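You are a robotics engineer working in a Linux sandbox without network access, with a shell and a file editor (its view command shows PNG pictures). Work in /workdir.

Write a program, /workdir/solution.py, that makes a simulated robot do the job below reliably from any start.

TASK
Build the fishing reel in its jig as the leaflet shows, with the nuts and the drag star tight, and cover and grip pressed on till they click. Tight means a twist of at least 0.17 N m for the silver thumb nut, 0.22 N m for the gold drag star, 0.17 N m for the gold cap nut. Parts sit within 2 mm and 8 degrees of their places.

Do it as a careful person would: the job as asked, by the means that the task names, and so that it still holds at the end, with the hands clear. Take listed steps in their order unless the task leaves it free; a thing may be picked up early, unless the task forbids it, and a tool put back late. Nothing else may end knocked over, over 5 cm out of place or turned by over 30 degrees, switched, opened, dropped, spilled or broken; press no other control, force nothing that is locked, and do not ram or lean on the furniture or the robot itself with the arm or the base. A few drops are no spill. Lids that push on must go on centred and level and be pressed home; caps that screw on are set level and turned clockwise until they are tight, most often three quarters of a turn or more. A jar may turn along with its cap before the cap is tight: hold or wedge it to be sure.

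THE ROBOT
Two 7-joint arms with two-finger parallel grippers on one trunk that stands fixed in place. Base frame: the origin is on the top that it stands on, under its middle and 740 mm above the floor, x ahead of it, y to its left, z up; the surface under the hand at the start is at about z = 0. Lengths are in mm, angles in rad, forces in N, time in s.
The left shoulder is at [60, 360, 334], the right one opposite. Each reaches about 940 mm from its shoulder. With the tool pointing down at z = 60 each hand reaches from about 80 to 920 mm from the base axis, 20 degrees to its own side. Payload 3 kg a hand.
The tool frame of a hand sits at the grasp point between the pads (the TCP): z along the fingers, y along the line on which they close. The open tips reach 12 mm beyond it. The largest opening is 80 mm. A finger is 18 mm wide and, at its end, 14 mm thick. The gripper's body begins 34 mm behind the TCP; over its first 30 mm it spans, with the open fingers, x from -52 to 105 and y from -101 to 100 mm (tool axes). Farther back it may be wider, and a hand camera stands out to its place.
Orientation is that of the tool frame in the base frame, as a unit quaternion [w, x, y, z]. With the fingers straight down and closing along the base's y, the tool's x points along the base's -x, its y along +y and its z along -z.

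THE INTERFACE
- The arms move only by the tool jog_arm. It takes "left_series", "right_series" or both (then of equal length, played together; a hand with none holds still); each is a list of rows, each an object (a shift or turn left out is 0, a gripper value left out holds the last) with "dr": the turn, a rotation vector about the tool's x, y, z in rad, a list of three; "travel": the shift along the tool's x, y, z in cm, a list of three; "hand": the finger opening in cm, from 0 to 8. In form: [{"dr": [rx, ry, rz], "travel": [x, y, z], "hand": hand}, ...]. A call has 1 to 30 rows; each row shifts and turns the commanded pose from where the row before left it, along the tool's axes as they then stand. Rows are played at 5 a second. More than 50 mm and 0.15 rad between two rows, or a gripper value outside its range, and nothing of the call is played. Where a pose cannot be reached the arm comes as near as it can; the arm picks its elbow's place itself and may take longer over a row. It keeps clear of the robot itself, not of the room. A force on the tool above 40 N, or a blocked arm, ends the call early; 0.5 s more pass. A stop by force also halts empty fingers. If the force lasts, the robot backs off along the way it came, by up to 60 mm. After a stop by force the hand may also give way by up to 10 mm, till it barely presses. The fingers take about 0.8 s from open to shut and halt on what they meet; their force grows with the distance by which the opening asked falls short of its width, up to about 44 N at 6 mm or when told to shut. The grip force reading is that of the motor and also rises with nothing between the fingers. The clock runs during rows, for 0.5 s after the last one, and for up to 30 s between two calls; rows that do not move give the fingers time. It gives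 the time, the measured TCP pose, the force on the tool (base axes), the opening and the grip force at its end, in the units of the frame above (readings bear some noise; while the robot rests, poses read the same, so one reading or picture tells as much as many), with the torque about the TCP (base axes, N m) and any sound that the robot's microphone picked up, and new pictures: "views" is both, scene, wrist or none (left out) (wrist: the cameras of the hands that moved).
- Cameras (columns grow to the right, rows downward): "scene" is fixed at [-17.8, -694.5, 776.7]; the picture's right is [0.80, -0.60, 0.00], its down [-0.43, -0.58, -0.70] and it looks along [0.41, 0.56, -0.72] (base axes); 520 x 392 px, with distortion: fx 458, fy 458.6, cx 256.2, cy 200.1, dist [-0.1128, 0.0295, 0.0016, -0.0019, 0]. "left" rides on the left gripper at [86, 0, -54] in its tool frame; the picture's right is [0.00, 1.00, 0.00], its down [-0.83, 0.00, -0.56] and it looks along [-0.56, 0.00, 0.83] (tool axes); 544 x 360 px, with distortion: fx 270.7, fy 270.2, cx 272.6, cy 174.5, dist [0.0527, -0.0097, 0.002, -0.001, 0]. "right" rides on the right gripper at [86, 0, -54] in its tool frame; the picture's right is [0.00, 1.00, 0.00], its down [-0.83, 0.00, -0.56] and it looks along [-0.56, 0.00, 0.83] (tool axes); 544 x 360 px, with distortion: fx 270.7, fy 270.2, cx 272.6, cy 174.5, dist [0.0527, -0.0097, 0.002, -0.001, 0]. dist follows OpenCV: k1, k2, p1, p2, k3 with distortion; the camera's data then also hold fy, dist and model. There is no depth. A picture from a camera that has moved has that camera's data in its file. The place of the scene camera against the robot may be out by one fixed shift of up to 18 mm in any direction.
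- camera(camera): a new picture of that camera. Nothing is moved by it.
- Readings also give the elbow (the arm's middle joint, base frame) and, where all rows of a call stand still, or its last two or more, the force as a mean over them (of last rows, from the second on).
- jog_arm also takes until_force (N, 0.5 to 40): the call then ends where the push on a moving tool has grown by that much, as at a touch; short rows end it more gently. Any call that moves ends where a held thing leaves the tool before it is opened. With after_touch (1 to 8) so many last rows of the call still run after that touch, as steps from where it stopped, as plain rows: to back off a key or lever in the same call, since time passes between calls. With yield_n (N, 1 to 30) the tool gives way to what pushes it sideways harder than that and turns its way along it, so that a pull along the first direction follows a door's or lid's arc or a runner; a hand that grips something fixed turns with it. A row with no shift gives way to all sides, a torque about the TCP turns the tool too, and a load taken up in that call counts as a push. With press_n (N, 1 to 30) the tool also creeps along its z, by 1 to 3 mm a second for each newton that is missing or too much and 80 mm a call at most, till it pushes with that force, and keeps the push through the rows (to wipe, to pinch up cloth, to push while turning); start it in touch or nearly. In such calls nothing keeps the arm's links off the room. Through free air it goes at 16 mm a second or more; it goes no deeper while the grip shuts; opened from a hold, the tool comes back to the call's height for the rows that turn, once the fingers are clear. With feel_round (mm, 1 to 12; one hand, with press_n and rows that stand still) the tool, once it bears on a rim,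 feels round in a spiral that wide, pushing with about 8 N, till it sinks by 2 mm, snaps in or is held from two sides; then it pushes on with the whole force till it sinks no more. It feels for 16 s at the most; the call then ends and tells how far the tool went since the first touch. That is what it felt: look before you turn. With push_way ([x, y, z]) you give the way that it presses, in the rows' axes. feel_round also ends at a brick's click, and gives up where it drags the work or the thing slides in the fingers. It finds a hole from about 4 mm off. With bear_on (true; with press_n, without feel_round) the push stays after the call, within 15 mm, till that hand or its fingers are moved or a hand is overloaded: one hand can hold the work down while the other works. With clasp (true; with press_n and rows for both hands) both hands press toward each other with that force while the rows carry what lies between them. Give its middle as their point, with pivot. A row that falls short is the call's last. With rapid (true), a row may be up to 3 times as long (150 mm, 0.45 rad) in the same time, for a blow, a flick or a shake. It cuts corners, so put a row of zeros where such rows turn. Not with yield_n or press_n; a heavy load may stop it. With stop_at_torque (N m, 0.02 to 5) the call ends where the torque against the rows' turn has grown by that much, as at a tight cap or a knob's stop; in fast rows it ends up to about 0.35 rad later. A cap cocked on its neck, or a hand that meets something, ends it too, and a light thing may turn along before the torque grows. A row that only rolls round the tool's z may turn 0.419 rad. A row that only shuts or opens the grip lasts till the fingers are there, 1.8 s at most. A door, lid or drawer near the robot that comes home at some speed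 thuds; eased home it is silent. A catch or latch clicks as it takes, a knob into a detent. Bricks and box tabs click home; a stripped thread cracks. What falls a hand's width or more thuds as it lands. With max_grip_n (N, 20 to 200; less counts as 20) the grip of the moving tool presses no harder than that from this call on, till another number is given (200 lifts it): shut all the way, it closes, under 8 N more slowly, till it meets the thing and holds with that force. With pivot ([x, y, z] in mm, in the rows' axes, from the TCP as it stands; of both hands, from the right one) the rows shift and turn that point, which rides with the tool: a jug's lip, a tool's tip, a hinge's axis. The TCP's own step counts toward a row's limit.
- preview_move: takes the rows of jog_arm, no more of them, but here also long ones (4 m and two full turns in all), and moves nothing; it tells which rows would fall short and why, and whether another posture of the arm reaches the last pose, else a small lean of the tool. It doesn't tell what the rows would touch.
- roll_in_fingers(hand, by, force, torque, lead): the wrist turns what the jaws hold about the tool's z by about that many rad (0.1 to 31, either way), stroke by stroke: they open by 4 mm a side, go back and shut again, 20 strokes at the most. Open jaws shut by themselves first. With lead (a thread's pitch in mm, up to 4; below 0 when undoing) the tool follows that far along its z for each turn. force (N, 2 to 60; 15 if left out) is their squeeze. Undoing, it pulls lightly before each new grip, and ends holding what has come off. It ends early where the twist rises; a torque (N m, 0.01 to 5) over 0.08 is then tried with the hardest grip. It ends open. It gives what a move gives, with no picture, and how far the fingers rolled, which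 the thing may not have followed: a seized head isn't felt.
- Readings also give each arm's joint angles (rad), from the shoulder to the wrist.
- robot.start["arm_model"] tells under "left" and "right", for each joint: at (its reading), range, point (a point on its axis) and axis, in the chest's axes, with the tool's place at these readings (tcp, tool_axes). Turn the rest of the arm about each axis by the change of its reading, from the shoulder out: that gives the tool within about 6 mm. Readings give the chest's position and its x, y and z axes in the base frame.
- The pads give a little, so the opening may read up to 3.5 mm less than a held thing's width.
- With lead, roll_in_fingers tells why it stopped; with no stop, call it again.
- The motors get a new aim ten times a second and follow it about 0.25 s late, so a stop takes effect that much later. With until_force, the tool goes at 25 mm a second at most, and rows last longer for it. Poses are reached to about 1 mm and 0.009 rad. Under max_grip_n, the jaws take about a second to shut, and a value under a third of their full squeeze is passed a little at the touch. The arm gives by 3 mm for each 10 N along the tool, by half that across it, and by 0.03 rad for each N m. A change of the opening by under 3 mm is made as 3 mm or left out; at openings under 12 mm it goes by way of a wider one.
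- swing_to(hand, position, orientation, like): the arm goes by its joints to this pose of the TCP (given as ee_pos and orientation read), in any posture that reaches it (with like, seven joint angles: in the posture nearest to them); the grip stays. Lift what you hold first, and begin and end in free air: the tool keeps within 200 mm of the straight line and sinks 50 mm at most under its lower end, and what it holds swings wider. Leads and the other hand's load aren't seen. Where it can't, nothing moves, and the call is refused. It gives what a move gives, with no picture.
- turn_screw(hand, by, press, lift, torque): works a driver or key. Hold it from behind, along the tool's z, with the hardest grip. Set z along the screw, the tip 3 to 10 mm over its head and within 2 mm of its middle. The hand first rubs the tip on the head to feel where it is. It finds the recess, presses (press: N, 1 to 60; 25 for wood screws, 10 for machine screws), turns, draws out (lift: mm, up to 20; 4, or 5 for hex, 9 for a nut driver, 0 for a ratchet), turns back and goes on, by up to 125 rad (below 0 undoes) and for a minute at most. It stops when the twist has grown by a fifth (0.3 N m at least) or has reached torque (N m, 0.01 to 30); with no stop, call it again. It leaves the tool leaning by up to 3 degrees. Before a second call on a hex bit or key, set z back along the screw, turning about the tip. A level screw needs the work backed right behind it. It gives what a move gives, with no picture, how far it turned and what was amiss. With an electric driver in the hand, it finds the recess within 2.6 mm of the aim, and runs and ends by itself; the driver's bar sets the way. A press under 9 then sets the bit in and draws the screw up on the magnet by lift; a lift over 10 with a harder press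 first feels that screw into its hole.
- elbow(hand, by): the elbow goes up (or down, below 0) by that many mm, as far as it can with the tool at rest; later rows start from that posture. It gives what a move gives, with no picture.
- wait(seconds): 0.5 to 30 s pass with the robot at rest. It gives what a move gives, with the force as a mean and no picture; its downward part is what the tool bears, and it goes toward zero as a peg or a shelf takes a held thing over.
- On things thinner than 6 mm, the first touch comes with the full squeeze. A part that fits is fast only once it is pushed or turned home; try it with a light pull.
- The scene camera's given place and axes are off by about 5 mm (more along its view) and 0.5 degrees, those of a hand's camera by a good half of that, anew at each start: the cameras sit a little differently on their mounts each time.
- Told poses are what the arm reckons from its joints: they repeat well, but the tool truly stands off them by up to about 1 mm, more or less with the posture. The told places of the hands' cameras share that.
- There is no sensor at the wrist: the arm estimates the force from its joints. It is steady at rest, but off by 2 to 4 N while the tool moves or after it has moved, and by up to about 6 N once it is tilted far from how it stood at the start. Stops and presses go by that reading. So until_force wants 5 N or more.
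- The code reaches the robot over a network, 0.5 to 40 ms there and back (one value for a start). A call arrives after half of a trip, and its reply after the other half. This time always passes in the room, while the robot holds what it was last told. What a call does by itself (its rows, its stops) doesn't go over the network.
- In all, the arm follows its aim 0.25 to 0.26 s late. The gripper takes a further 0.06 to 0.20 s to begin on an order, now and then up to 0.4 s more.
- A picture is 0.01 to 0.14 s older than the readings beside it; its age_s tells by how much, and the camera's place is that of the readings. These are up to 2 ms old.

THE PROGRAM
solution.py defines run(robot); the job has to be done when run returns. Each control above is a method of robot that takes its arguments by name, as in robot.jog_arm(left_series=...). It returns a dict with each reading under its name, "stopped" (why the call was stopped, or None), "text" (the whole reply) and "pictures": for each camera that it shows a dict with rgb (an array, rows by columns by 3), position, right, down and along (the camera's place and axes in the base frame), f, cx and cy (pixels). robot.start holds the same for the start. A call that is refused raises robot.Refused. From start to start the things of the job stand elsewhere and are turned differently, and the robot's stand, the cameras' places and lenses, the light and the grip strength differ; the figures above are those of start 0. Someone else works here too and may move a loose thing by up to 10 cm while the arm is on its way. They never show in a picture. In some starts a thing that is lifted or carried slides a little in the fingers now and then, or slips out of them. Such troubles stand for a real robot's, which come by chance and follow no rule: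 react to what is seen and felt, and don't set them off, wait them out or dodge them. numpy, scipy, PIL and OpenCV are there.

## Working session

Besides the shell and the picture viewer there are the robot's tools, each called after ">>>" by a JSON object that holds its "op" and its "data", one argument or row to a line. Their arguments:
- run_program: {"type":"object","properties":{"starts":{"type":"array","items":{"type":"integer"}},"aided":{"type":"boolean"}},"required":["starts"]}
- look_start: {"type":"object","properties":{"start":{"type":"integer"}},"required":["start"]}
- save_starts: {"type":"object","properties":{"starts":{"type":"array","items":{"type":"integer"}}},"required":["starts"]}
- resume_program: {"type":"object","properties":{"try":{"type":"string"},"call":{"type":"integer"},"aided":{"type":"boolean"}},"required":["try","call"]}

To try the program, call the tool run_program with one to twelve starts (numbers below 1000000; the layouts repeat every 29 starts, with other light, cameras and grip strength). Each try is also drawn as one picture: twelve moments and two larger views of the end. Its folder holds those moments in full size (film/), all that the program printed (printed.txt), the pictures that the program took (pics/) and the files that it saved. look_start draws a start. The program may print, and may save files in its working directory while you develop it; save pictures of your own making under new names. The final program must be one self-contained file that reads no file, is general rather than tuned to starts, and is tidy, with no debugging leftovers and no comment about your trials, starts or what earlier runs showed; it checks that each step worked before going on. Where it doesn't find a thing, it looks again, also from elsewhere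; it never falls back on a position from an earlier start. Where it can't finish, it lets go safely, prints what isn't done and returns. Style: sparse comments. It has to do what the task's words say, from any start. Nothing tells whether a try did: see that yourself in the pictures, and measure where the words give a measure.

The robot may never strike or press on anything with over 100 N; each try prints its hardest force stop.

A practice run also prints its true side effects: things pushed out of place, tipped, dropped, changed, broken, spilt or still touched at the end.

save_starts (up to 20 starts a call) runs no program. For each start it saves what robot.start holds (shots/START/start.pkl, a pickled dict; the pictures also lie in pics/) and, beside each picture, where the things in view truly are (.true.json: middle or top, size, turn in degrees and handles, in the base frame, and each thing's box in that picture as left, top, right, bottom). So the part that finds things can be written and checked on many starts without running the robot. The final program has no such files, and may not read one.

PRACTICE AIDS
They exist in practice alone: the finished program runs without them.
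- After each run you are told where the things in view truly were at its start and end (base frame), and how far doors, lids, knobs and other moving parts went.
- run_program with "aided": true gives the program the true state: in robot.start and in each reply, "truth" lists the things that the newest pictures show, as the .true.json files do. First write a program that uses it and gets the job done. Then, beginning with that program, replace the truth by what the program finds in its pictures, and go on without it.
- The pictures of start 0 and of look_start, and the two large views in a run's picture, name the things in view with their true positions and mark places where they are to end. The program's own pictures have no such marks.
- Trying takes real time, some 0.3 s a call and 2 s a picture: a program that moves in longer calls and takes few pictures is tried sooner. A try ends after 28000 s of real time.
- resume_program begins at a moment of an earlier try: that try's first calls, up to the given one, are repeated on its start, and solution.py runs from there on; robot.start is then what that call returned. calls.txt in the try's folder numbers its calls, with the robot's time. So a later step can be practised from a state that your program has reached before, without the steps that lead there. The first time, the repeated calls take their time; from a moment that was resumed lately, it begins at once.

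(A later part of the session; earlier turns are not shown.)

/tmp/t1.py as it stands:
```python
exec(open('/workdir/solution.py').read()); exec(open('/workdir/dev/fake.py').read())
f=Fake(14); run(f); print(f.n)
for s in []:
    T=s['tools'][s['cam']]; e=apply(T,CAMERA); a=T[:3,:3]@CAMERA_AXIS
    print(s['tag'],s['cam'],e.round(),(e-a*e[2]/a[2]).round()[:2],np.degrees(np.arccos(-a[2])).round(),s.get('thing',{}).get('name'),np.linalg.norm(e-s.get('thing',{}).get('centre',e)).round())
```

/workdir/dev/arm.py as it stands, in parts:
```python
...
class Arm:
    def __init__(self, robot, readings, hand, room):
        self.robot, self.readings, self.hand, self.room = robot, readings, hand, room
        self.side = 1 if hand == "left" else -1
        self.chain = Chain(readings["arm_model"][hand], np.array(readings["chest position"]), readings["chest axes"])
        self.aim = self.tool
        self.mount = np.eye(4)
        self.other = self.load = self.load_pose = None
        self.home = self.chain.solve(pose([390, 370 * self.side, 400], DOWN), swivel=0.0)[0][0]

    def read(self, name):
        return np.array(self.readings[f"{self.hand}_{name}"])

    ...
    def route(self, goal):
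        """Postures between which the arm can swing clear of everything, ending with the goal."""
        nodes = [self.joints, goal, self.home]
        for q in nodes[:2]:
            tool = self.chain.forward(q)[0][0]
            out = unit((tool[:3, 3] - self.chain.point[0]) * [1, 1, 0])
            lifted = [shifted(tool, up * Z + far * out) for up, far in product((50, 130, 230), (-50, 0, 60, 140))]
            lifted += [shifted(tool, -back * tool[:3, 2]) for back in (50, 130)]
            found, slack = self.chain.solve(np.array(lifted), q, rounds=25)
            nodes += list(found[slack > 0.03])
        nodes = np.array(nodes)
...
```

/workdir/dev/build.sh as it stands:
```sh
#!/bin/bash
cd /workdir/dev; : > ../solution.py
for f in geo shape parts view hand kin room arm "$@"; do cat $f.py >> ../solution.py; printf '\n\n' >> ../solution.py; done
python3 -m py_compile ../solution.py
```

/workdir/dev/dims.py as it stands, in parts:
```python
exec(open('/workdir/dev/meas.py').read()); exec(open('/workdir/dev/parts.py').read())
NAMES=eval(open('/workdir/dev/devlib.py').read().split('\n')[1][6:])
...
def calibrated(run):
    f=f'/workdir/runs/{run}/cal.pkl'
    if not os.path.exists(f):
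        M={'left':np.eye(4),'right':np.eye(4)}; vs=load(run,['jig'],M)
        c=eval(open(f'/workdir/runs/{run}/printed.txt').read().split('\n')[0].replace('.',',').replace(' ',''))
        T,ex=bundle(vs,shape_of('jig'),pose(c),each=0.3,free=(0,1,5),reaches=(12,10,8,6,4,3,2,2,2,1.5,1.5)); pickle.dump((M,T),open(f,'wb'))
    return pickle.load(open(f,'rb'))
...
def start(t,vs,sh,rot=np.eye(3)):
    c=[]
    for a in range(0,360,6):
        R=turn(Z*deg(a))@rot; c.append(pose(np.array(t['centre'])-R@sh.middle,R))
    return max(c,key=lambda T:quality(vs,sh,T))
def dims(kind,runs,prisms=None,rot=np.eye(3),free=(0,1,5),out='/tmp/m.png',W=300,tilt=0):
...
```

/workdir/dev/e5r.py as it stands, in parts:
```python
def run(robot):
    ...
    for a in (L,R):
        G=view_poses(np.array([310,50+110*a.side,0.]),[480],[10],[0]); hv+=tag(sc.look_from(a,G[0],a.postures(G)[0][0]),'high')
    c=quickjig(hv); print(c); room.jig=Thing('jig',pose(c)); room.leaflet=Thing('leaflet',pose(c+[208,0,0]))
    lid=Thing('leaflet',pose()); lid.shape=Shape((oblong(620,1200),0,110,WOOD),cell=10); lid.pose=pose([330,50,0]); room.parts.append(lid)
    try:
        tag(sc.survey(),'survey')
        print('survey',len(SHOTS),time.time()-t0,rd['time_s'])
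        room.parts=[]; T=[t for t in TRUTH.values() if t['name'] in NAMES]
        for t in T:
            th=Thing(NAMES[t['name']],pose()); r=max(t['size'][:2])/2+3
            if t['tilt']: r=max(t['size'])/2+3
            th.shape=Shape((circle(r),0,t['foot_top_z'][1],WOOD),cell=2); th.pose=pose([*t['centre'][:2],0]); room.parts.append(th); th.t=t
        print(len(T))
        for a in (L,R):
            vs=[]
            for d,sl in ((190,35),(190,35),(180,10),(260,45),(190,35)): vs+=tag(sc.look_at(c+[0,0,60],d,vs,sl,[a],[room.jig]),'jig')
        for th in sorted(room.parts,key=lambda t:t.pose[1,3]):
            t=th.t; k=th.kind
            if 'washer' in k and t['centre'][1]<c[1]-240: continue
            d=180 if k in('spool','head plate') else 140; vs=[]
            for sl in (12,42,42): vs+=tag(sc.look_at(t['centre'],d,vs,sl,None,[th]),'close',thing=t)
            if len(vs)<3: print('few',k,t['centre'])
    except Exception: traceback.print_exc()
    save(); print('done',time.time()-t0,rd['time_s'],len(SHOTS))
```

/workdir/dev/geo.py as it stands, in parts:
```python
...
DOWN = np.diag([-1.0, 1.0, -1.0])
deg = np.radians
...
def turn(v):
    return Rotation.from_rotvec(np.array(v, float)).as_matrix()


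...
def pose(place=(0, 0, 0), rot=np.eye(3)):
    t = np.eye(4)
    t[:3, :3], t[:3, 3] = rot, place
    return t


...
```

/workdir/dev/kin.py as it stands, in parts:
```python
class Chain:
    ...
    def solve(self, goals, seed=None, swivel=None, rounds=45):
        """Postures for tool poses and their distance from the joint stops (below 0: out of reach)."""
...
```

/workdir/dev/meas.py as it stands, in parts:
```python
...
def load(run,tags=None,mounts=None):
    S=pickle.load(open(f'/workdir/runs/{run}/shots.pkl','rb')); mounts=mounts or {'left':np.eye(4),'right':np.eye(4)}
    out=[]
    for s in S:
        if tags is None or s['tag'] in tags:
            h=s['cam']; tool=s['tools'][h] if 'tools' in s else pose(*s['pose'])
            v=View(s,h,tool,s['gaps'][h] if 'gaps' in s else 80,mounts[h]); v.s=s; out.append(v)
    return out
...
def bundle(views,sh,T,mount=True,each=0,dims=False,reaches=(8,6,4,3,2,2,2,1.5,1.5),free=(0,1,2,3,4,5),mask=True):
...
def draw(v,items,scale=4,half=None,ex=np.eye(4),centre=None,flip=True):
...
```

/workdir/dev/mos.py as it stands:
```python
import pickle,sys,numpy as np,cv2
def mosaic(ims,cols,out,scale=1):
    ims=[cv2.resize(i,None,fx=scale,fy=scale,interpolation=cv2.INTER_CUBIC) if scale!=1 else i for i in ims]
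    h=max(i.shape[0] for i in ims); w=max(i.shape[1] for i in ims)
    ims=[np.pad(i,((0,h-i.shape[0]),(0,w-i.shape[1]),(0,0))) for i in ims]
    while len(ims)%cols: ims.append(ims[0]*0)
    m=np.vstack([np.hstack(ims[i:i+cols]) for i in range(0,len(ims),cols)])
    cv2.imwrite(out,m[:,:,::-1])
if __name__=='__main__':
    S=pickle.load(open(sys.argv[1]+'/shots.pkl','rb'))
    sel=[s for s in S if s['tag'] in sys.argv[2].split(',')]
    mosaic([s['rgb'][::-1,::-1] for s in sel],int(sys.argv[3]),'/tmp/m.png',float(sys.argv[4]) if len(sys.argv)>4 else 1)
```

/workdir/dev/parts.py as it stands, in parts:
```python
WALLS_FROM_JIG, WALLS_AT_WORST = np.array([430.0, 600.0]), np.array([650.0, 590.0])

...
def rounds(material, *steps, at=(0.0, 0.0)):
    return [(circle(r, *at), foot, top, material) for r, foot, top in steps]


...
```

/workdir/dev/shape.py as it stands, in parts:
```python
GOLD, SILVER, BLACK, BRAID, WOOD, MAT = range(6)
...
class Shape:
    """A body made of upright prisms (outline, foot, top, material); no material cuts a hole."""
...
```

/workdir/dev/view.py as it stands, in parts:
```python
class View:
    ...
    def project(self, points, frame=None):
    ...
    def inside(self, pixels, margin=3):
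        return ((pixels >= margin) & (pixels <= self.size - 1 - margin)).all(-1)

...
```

View /tmp/m.png

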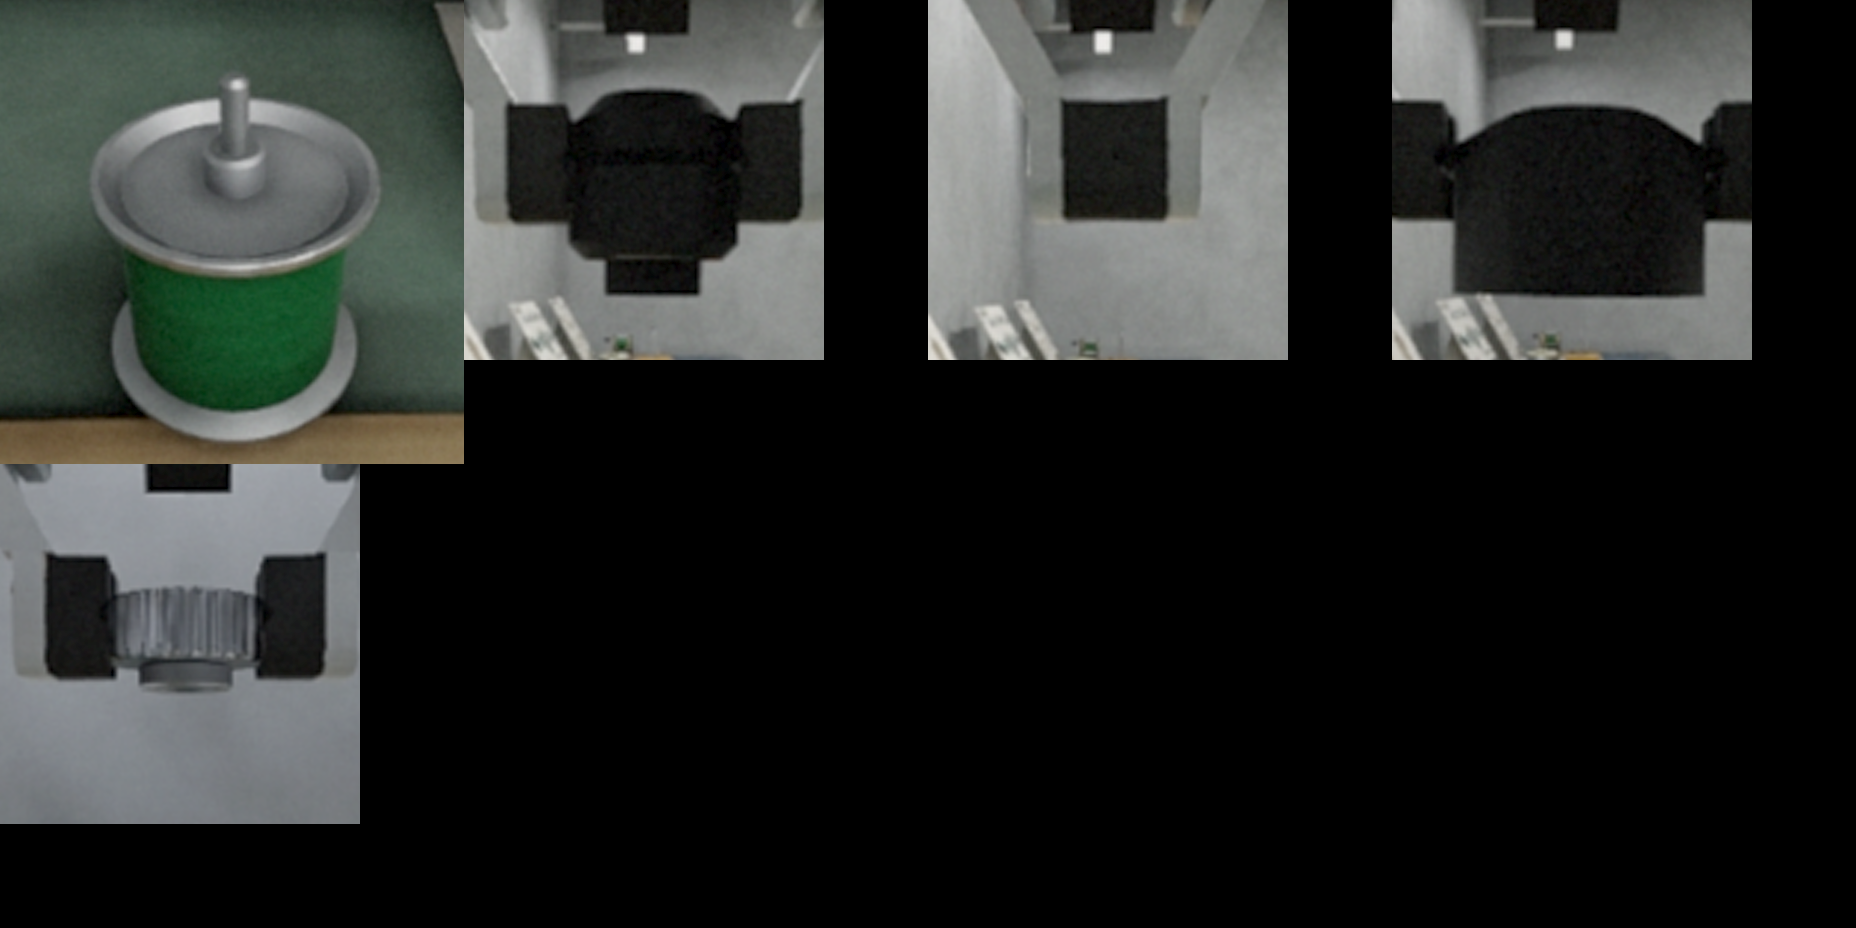

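```bash
cd /workdir; cat > /tmp/t8.py <<'EOF'
exec(open('/workdir/dev/meas.py').read())
ims=[]
for k in range(19):
    st=pickle.load(open(f'shots/{k}/start.pkl','rb'))
    for h in ('left','right'):
        rgb=st['pictures'][h]['rgb']; c=np.log(cv2.GaussianBlur(rgb.astype(np.float32),(0,0),1.5)+6)
        u=c[...,0]-c[...,1]; v=c[...,2]-c[...,1]; l=c.mean(2)
        mat=(u<-0.12)&(v>u-.05)&(v>-.3); wood=(u>0.08)&(v<-0.2)&(u<.45)&(v>-.7)
        f=np.zeros_like(mat); f[335:,:60]=1; f[335:,-60:]=1; f&=(l>np.median(l[f]))
        hp=rgb[...,1].astype(np.float32)-cv2.GaussianBlur(rgb[...,1].astype(np.float32),(0,0),1.5)
        print(k,h[0],*[('%5.2f %5.2f %4.0f |'%(np.median(u[m]),np.median(v[m]),np.exp(np.median(l[m]))-6) if m.sum()>300 else '       -        |') for m in (mat,wood,f)],'noise %.1f'%(1.48*np.median(abs(hp[mat]))))
        ims.append(rgb[::-1,::-1])
mosaic(ims,7,'/tmp/m.png',0.45)
EOF
python3 /tmp/t8.py
```

```text
0 l -0.24 -0.09   85 |  0.17 -0.28   75 | -0.02  0.01  130 | noise 0.9
0 r -0.26 -0.07   70 |  0.17 -0.29   92 | -0.04  0.04  136 | noise 1.0
1 l -0.20 -0.21   64 |  0.22 -0.35   97 |  0.02 -0.04  169 | noise 0.9
1 r -0.21 -0.15  100 |  0.16 -0.34  136 | -0.03 -0.03  181 | noise 0.7
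2 l -0.25 -0.17   47 |  0.20 -0.41   66 | -0.02 -0.03  126 | noise 1.5
2 r -0.28 -0.14   82 |  0.15 -0.35  110 | -0.05 -0.02  185 | noise 1.1
3 l -0.30 -0.09   68 |  0.19 -0.43   80 | -0.07  0.03  165 | noise 1.4
3 r -0.24 -0.10   81 |  0.19 -0.32  101 | -0.02  0.01  166 | noise 0.9
4 l -0.25 -0.14   59 |  0.20 -0.40   86 | -0.03  0.00  157 | noise 2.2
4 r -0.26 -0.13   85 |  0.16 -0.33  114 | -0.04  0.00  183 | noise 1.7
5 l -0.20 -0.15   61 |  0.23 -0.35   88 |  0.01 -0.00  172 | noise 1.3
5 r -0.23 -0.11   89 |  0.18 -0.54   90 | -0.01  0.02  204 | noise 1.2
6 l -0.27 -0.15   64 |  0.14 -0.32  107 | -0.07  0.01  158 | noise 1.1
6 r -0.19 -0.13  105 |  0.17 -0.33  126 | -0.02 -0.01  209 | noise 0.9
7 l -0.26 -0.21   45 |  0.15 -0.34   71 | -0.03 -0.05  160 | noise 1.0
7 r -0.22 -0.21   76 |        -        | -0.01 -0.05  173 | noise 1.0
8 l -0.27 -0.16   55 |  0.18 -0.41   88 | -0.05  0.00  175 | noise 1.2
8 r -0.19 -0.14  106 |  0.19 -0.33  140 | -0.00 -0.02  204 | noise 0.8
9 l -0.31 -0.05   65 |  0.14 -0.31   97 | -0.08  0.06  192 | noise 1.0
9 r -0.25 -0.07  105 |  0.17 -0.28  132 | -0.03  0.03  194 | noise 1.2
10 l -0.27 -0.11   51 |  0.20 -0.36   83 | -0.04  0.03  178 | noise 1.1
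10 r -0.19 -0.15   89 |  0.20 -0.31   81 |  0.02 -0.02  171 | noise 0.7
11 l -0.28 -0.10   48 |  0.19 -0.40   67 | -0.06  0.04  153 | noise 2.2
11 r -0.23 -0.12   70 |        -        | -0.01 -0.00  146 | noise 1.1
12 l -0.22 -0.17   71 |  0.20 -0.37  112 | -0.01 -0.02  187 | noise 2.4
12 r -0.25 -0.14   91 |  0.15 -0.34  118 | -0.05 -0.01  180 | noise 2.0
13 l -0.20 -0.18   57 |  0.19 -0.34  105 |  0.01 -0.02  184 | noise 2.1
13 r -0.17 -0.11  103 |        -        | -0.00  0.00  208 | noise 1.2
14 l -0.25 -0.13   57 |  0.20 -0.39   83 | -0.03  0.01  162 | noise 1.2
14 r -0.19 -0.12   96 |  0.22 -0.33  123 |  0.01  0.00  195 | noise 0.8
15 l -0.27 -0.08   76 |  0.21 -0.45   88 | -0.04  0.04  181 | noise 0.9
15 r -0.26 -0.08   93 |        -        | -0.05  0.01  192 | noise 0.9
16 l -0.23 -0.10   69 |  0.19 -0.28  110 | -0.03  0.04  161 | noise 1.8
16 r -0.19 -0.11   89 |  0.19 -0.32   91 | -0.01  0.01  156 | noise 0.9
17 l -0.22 -0.12   67 |  0.24 -0.43   87 | -0.01  0.02  181 | noise 2.2
17 r -0.22 -0.11   90 |        -        | -0.02  0.01  181 | noise 2.3
18 l -0.20 -0.17   54 |  0.20 -0.33   79 |  0.00 -0.01  160 | noise 2.0
18 r -0.23 -0.11   78 |  0.19 -0.32  115 | -0.02  0.02  169 | noise 1.6
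```

View /tmp/m.png

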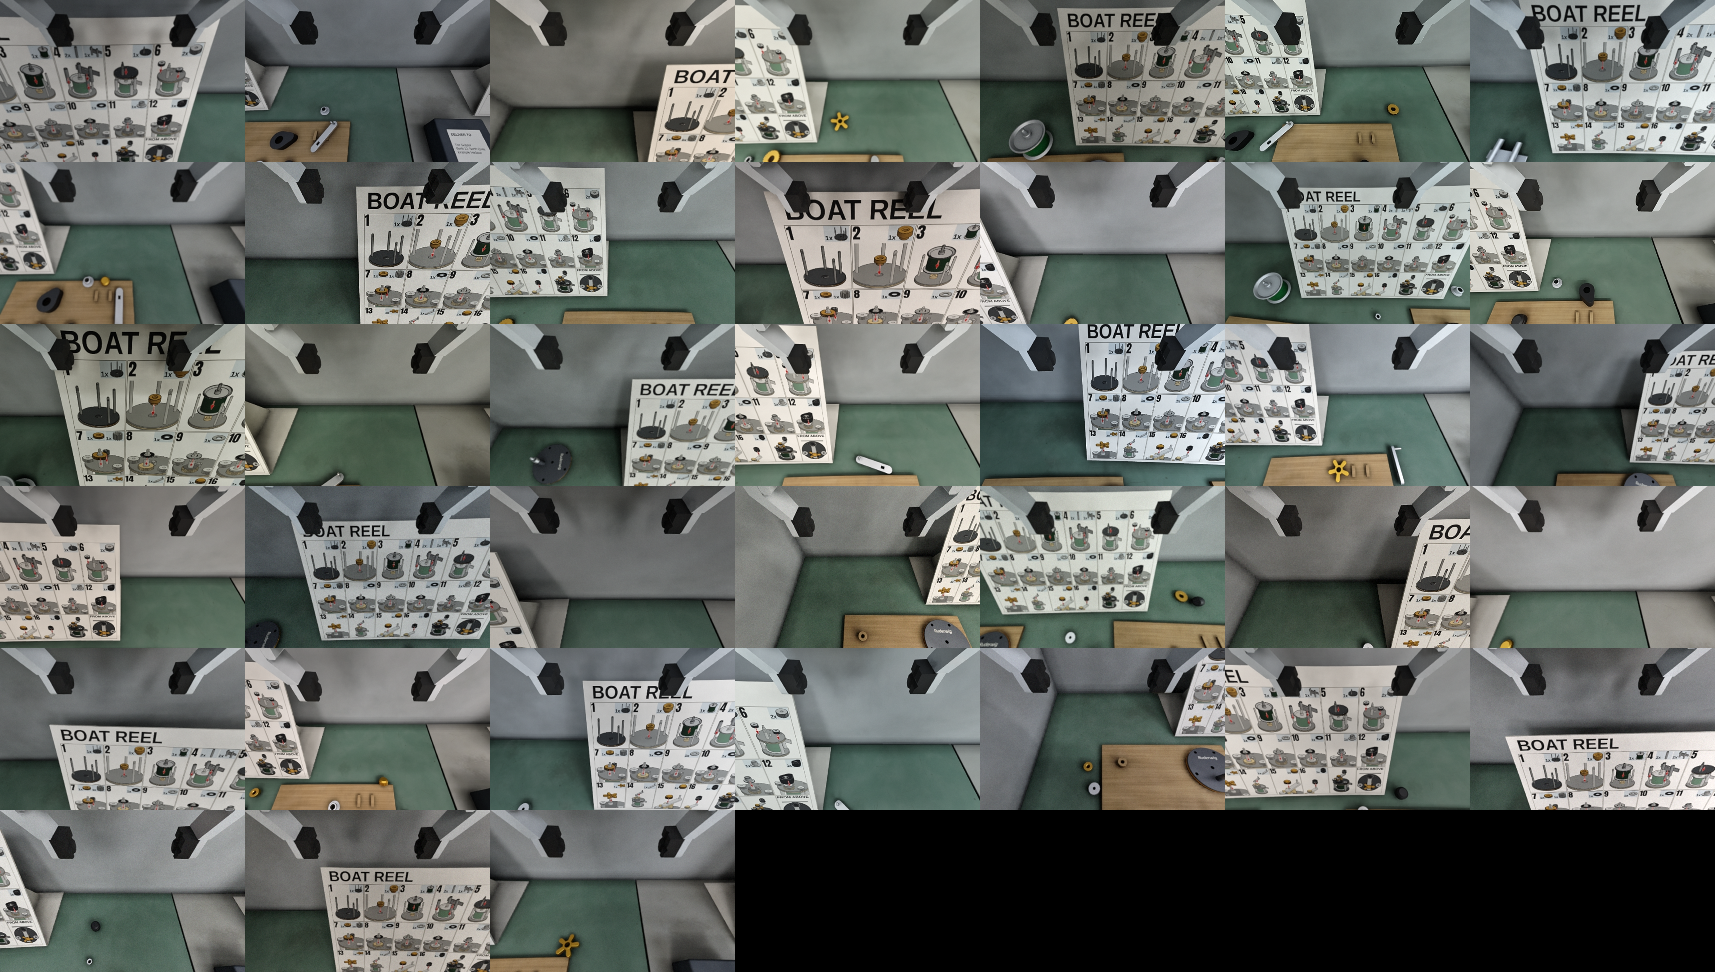

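```bash
cd /workdir; cat > /tmp/t7.py <<'EOF'
exec(open('/workdir/dev/dims.py').read())
ims=[]
def near(run,c,r,dmax,M=None,tags=('close','survey','jig')):
    M=M or calibrated(run)[0]; c=np.array(c,float); out=[]
    for v in load(run,tags,M):
        px=v.project(c); d=np.linalg.norm(v.eye-c)
        if v.inside(px,r*270/d) and px[1]<250-r*270/d and d<dmax: out.append(v)
    return sorted(out,key=lambda v:np.linalg.norm(v.eye-c))
if __name__=='__main__':
    S=Shape(*(rounds(SILVER,(3,0,92),(7,5,70),(35.5,7,9),(35.5,55,61))+rounds(BRAID,(30,9,55))+rounds(None,(29,58,61))+rounds(SILVER,(7,58,70),(3,58,92))))
    vs=near('010_start14',[184,504,46],40,450); print(len(vs))
    T,ex=bundle(vs,S,pose([184,504,0]),mount=False,each=.2,free=(0,1),reaches=(3,2))
    ims+=[draw(v,[(S,T)],400,ex=e) for v,e in zip(vs,ex)][:4]
    bundle(vs,S,T,mount=False,each=.2,free=(0,1),dims=True,reaches=(4,3,3,2,2,2))
    M={'left':pose([1.36,.07,0]),'right':pose([0,-.75,-.7])}
    vs=load('004_start2',['spool','survey'],M); t=[t for t in vs[0].s['truth'] if 'braid' in t['name']][0]; print(t)
    vs=near('004_start2',t['centre'],30,500,M,['spool','survey','head','foot']); print(len(vs))
    T=start(t,vs,S,turn(Y*deg(t['tilt'])))
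    T,ex=bundle(vs,S,T,mount=False,each=.2,reaches=(6,5,4,3,2))
    ims+=[draw(v,[(S,T)],400,ex=e) for v,e in zip(vs,ex)][:4]
    bundle(vs,S,T,mount=False,each=.2,free=(3,4),dims=True,reaches=(5,4,3,3,2,2,2))
    mosaic(ims,4,'/tmp/m.png')
EOF
python3 /tmp/t7.py | sed 's/   (d .*//'
```

```text
3
res 0.837 T [183.84 503.91   0.  ] [0. 0. 0.]
res 0.167 T [182.97 504.1    0.  ] [0. 0. 0.]
  prism 0: c [ 0.29 -0.04] r [3.21 3.21] z 0.00 91.90
  prism 1: c [-0.1   0.01] r [7.64 7.64] z 5.00 70.06
  prism 2: c [ 0.07 -0.03] r [36.9 36.9] z 6.82 8.43
  prism 3: c [-0.14  0.13] r [36.41 36.41] z 54.99 63.36
  prism 4: c [0. 0.] r [30. 30.] z 9.00 55.00
  prism 5: c [-0.26 -0.02] r [28.44 28.44] z 60.15 60.65
  prism 6: c [-0.16 -0.02] r [7.58 7.58] z 58.15 70.05
  prism 7: c [ 0.29 -0.04] r [3.22 3.22] z 58.00 91.89
{'name': 'green braid spool', 'centre': [503.0, 306.0, 46.0], 'size': [71.0, 71.0, 92.0], 'yaw': -27.0, 'tilt': 9, 'foot_top_z': [-7.0, 100.0]}
1
res 0.862 T [511.   305.79   0.43] [  12.97   -3.17 -160.19]
res 0.761 T [511.   305.79   0.43] [  12.29   -3.06 -160.24]
  prism 0: c [0.01 0.04] r [3.04 3.04] z 0.00 92.00
  prism 1: c [-0.39 -0.02] r [7.16 7.16] z 5.00 70.27
  prism 2: c [ 0.04 -0.58] r [35.17 35.17] z 7.43 8.40
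  prism 3: c [0.39 0.  ] r [35.84 35.84] z 54.96 60.88
  prism 4: c [-0.17 -0.53] r [31.12 31.12] z 9.18 55.00
  prism 5: c [ 0.58 -0.09] r [28.79 28.79] z 58.13 60.45
  prism 6: c [-0.34 -0.04] r [7.14 7.14] z 57.98 70.25
  prism 7: c [0.   0.04] r [3.03 3.03] z 58.00 92.01
```

View /tmp/m.png

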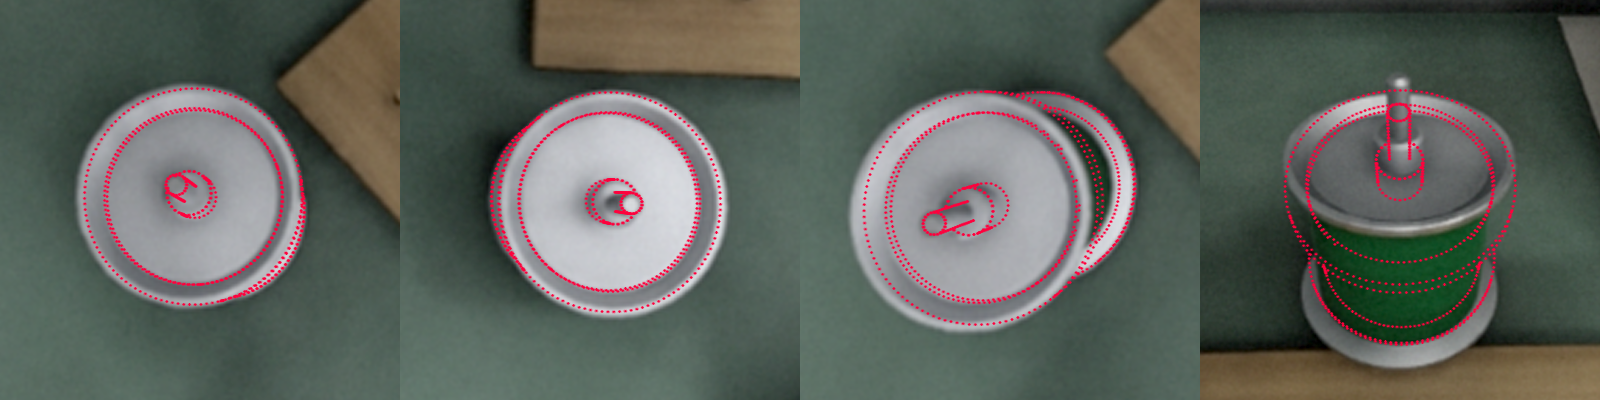

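```bash
cd /workdir/dev; python3 - <<'EOF'
s=open('arm.py').read()
s=s.replace("""        self.home = self.chain.solve(pose([390, 370 * self.side, 400], DOWN), swivel=0.0)[0][0]""","""        rests = [pose([x, y * self.side, z], DOWN) for x, y, z in ((320, 360, 660), (390, 330, 380), (330, 40, 380))]
        self.rests = self.chain.solve(np.array(rests), swivel=0.0)[0]
        self.home = self.rests[0]""")
s=s.replace("nodes = [self.joints, goal, self.home]","nodes = [self.joints, goal, *self.rests]")
open('arm.py','w').write(s)
s=open('parts.py').read()
s=s.replace("np.array([430.0, 600.0])","np.array([415.0, 600.0])")
open('parts.py','w').write(s)
s=open('e5r.py').read()
s=s.replace("        for t in T:\n","""        if abs(c[1]-48)<5 and any(t['centre']==[75.,-37.,5.] for t in T):
            T+=[dict(name='gold cap nut',centre=[302.,-300.,17.],size=[25,25,14],tilt=0,yaw=0,foot_top_z=[10,24]),dict(name='black crank grip',centre=[107.,-225.,16.],size=[28,28,32],tilt=0,yaw=0,foot_top_z=[0,32])]
        for t in T:
""")
s=s.replace("if 'washer' in k and t['centre'][1]<c[1]-240: continue","if k in ('black washer','steel washer','pillar'): continue")
open('e5r.py','w').write(s)
EOF
./build.sh scout devlib e5r; cd /tmp; python3 t1.py
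```

```text
[ 518. -108.    0.]
survey 22 2.9773330688476562 0.0
16
few spool [184.0, 504.0, 46.0]
done 17.89471197128296 0.0 64
95
```

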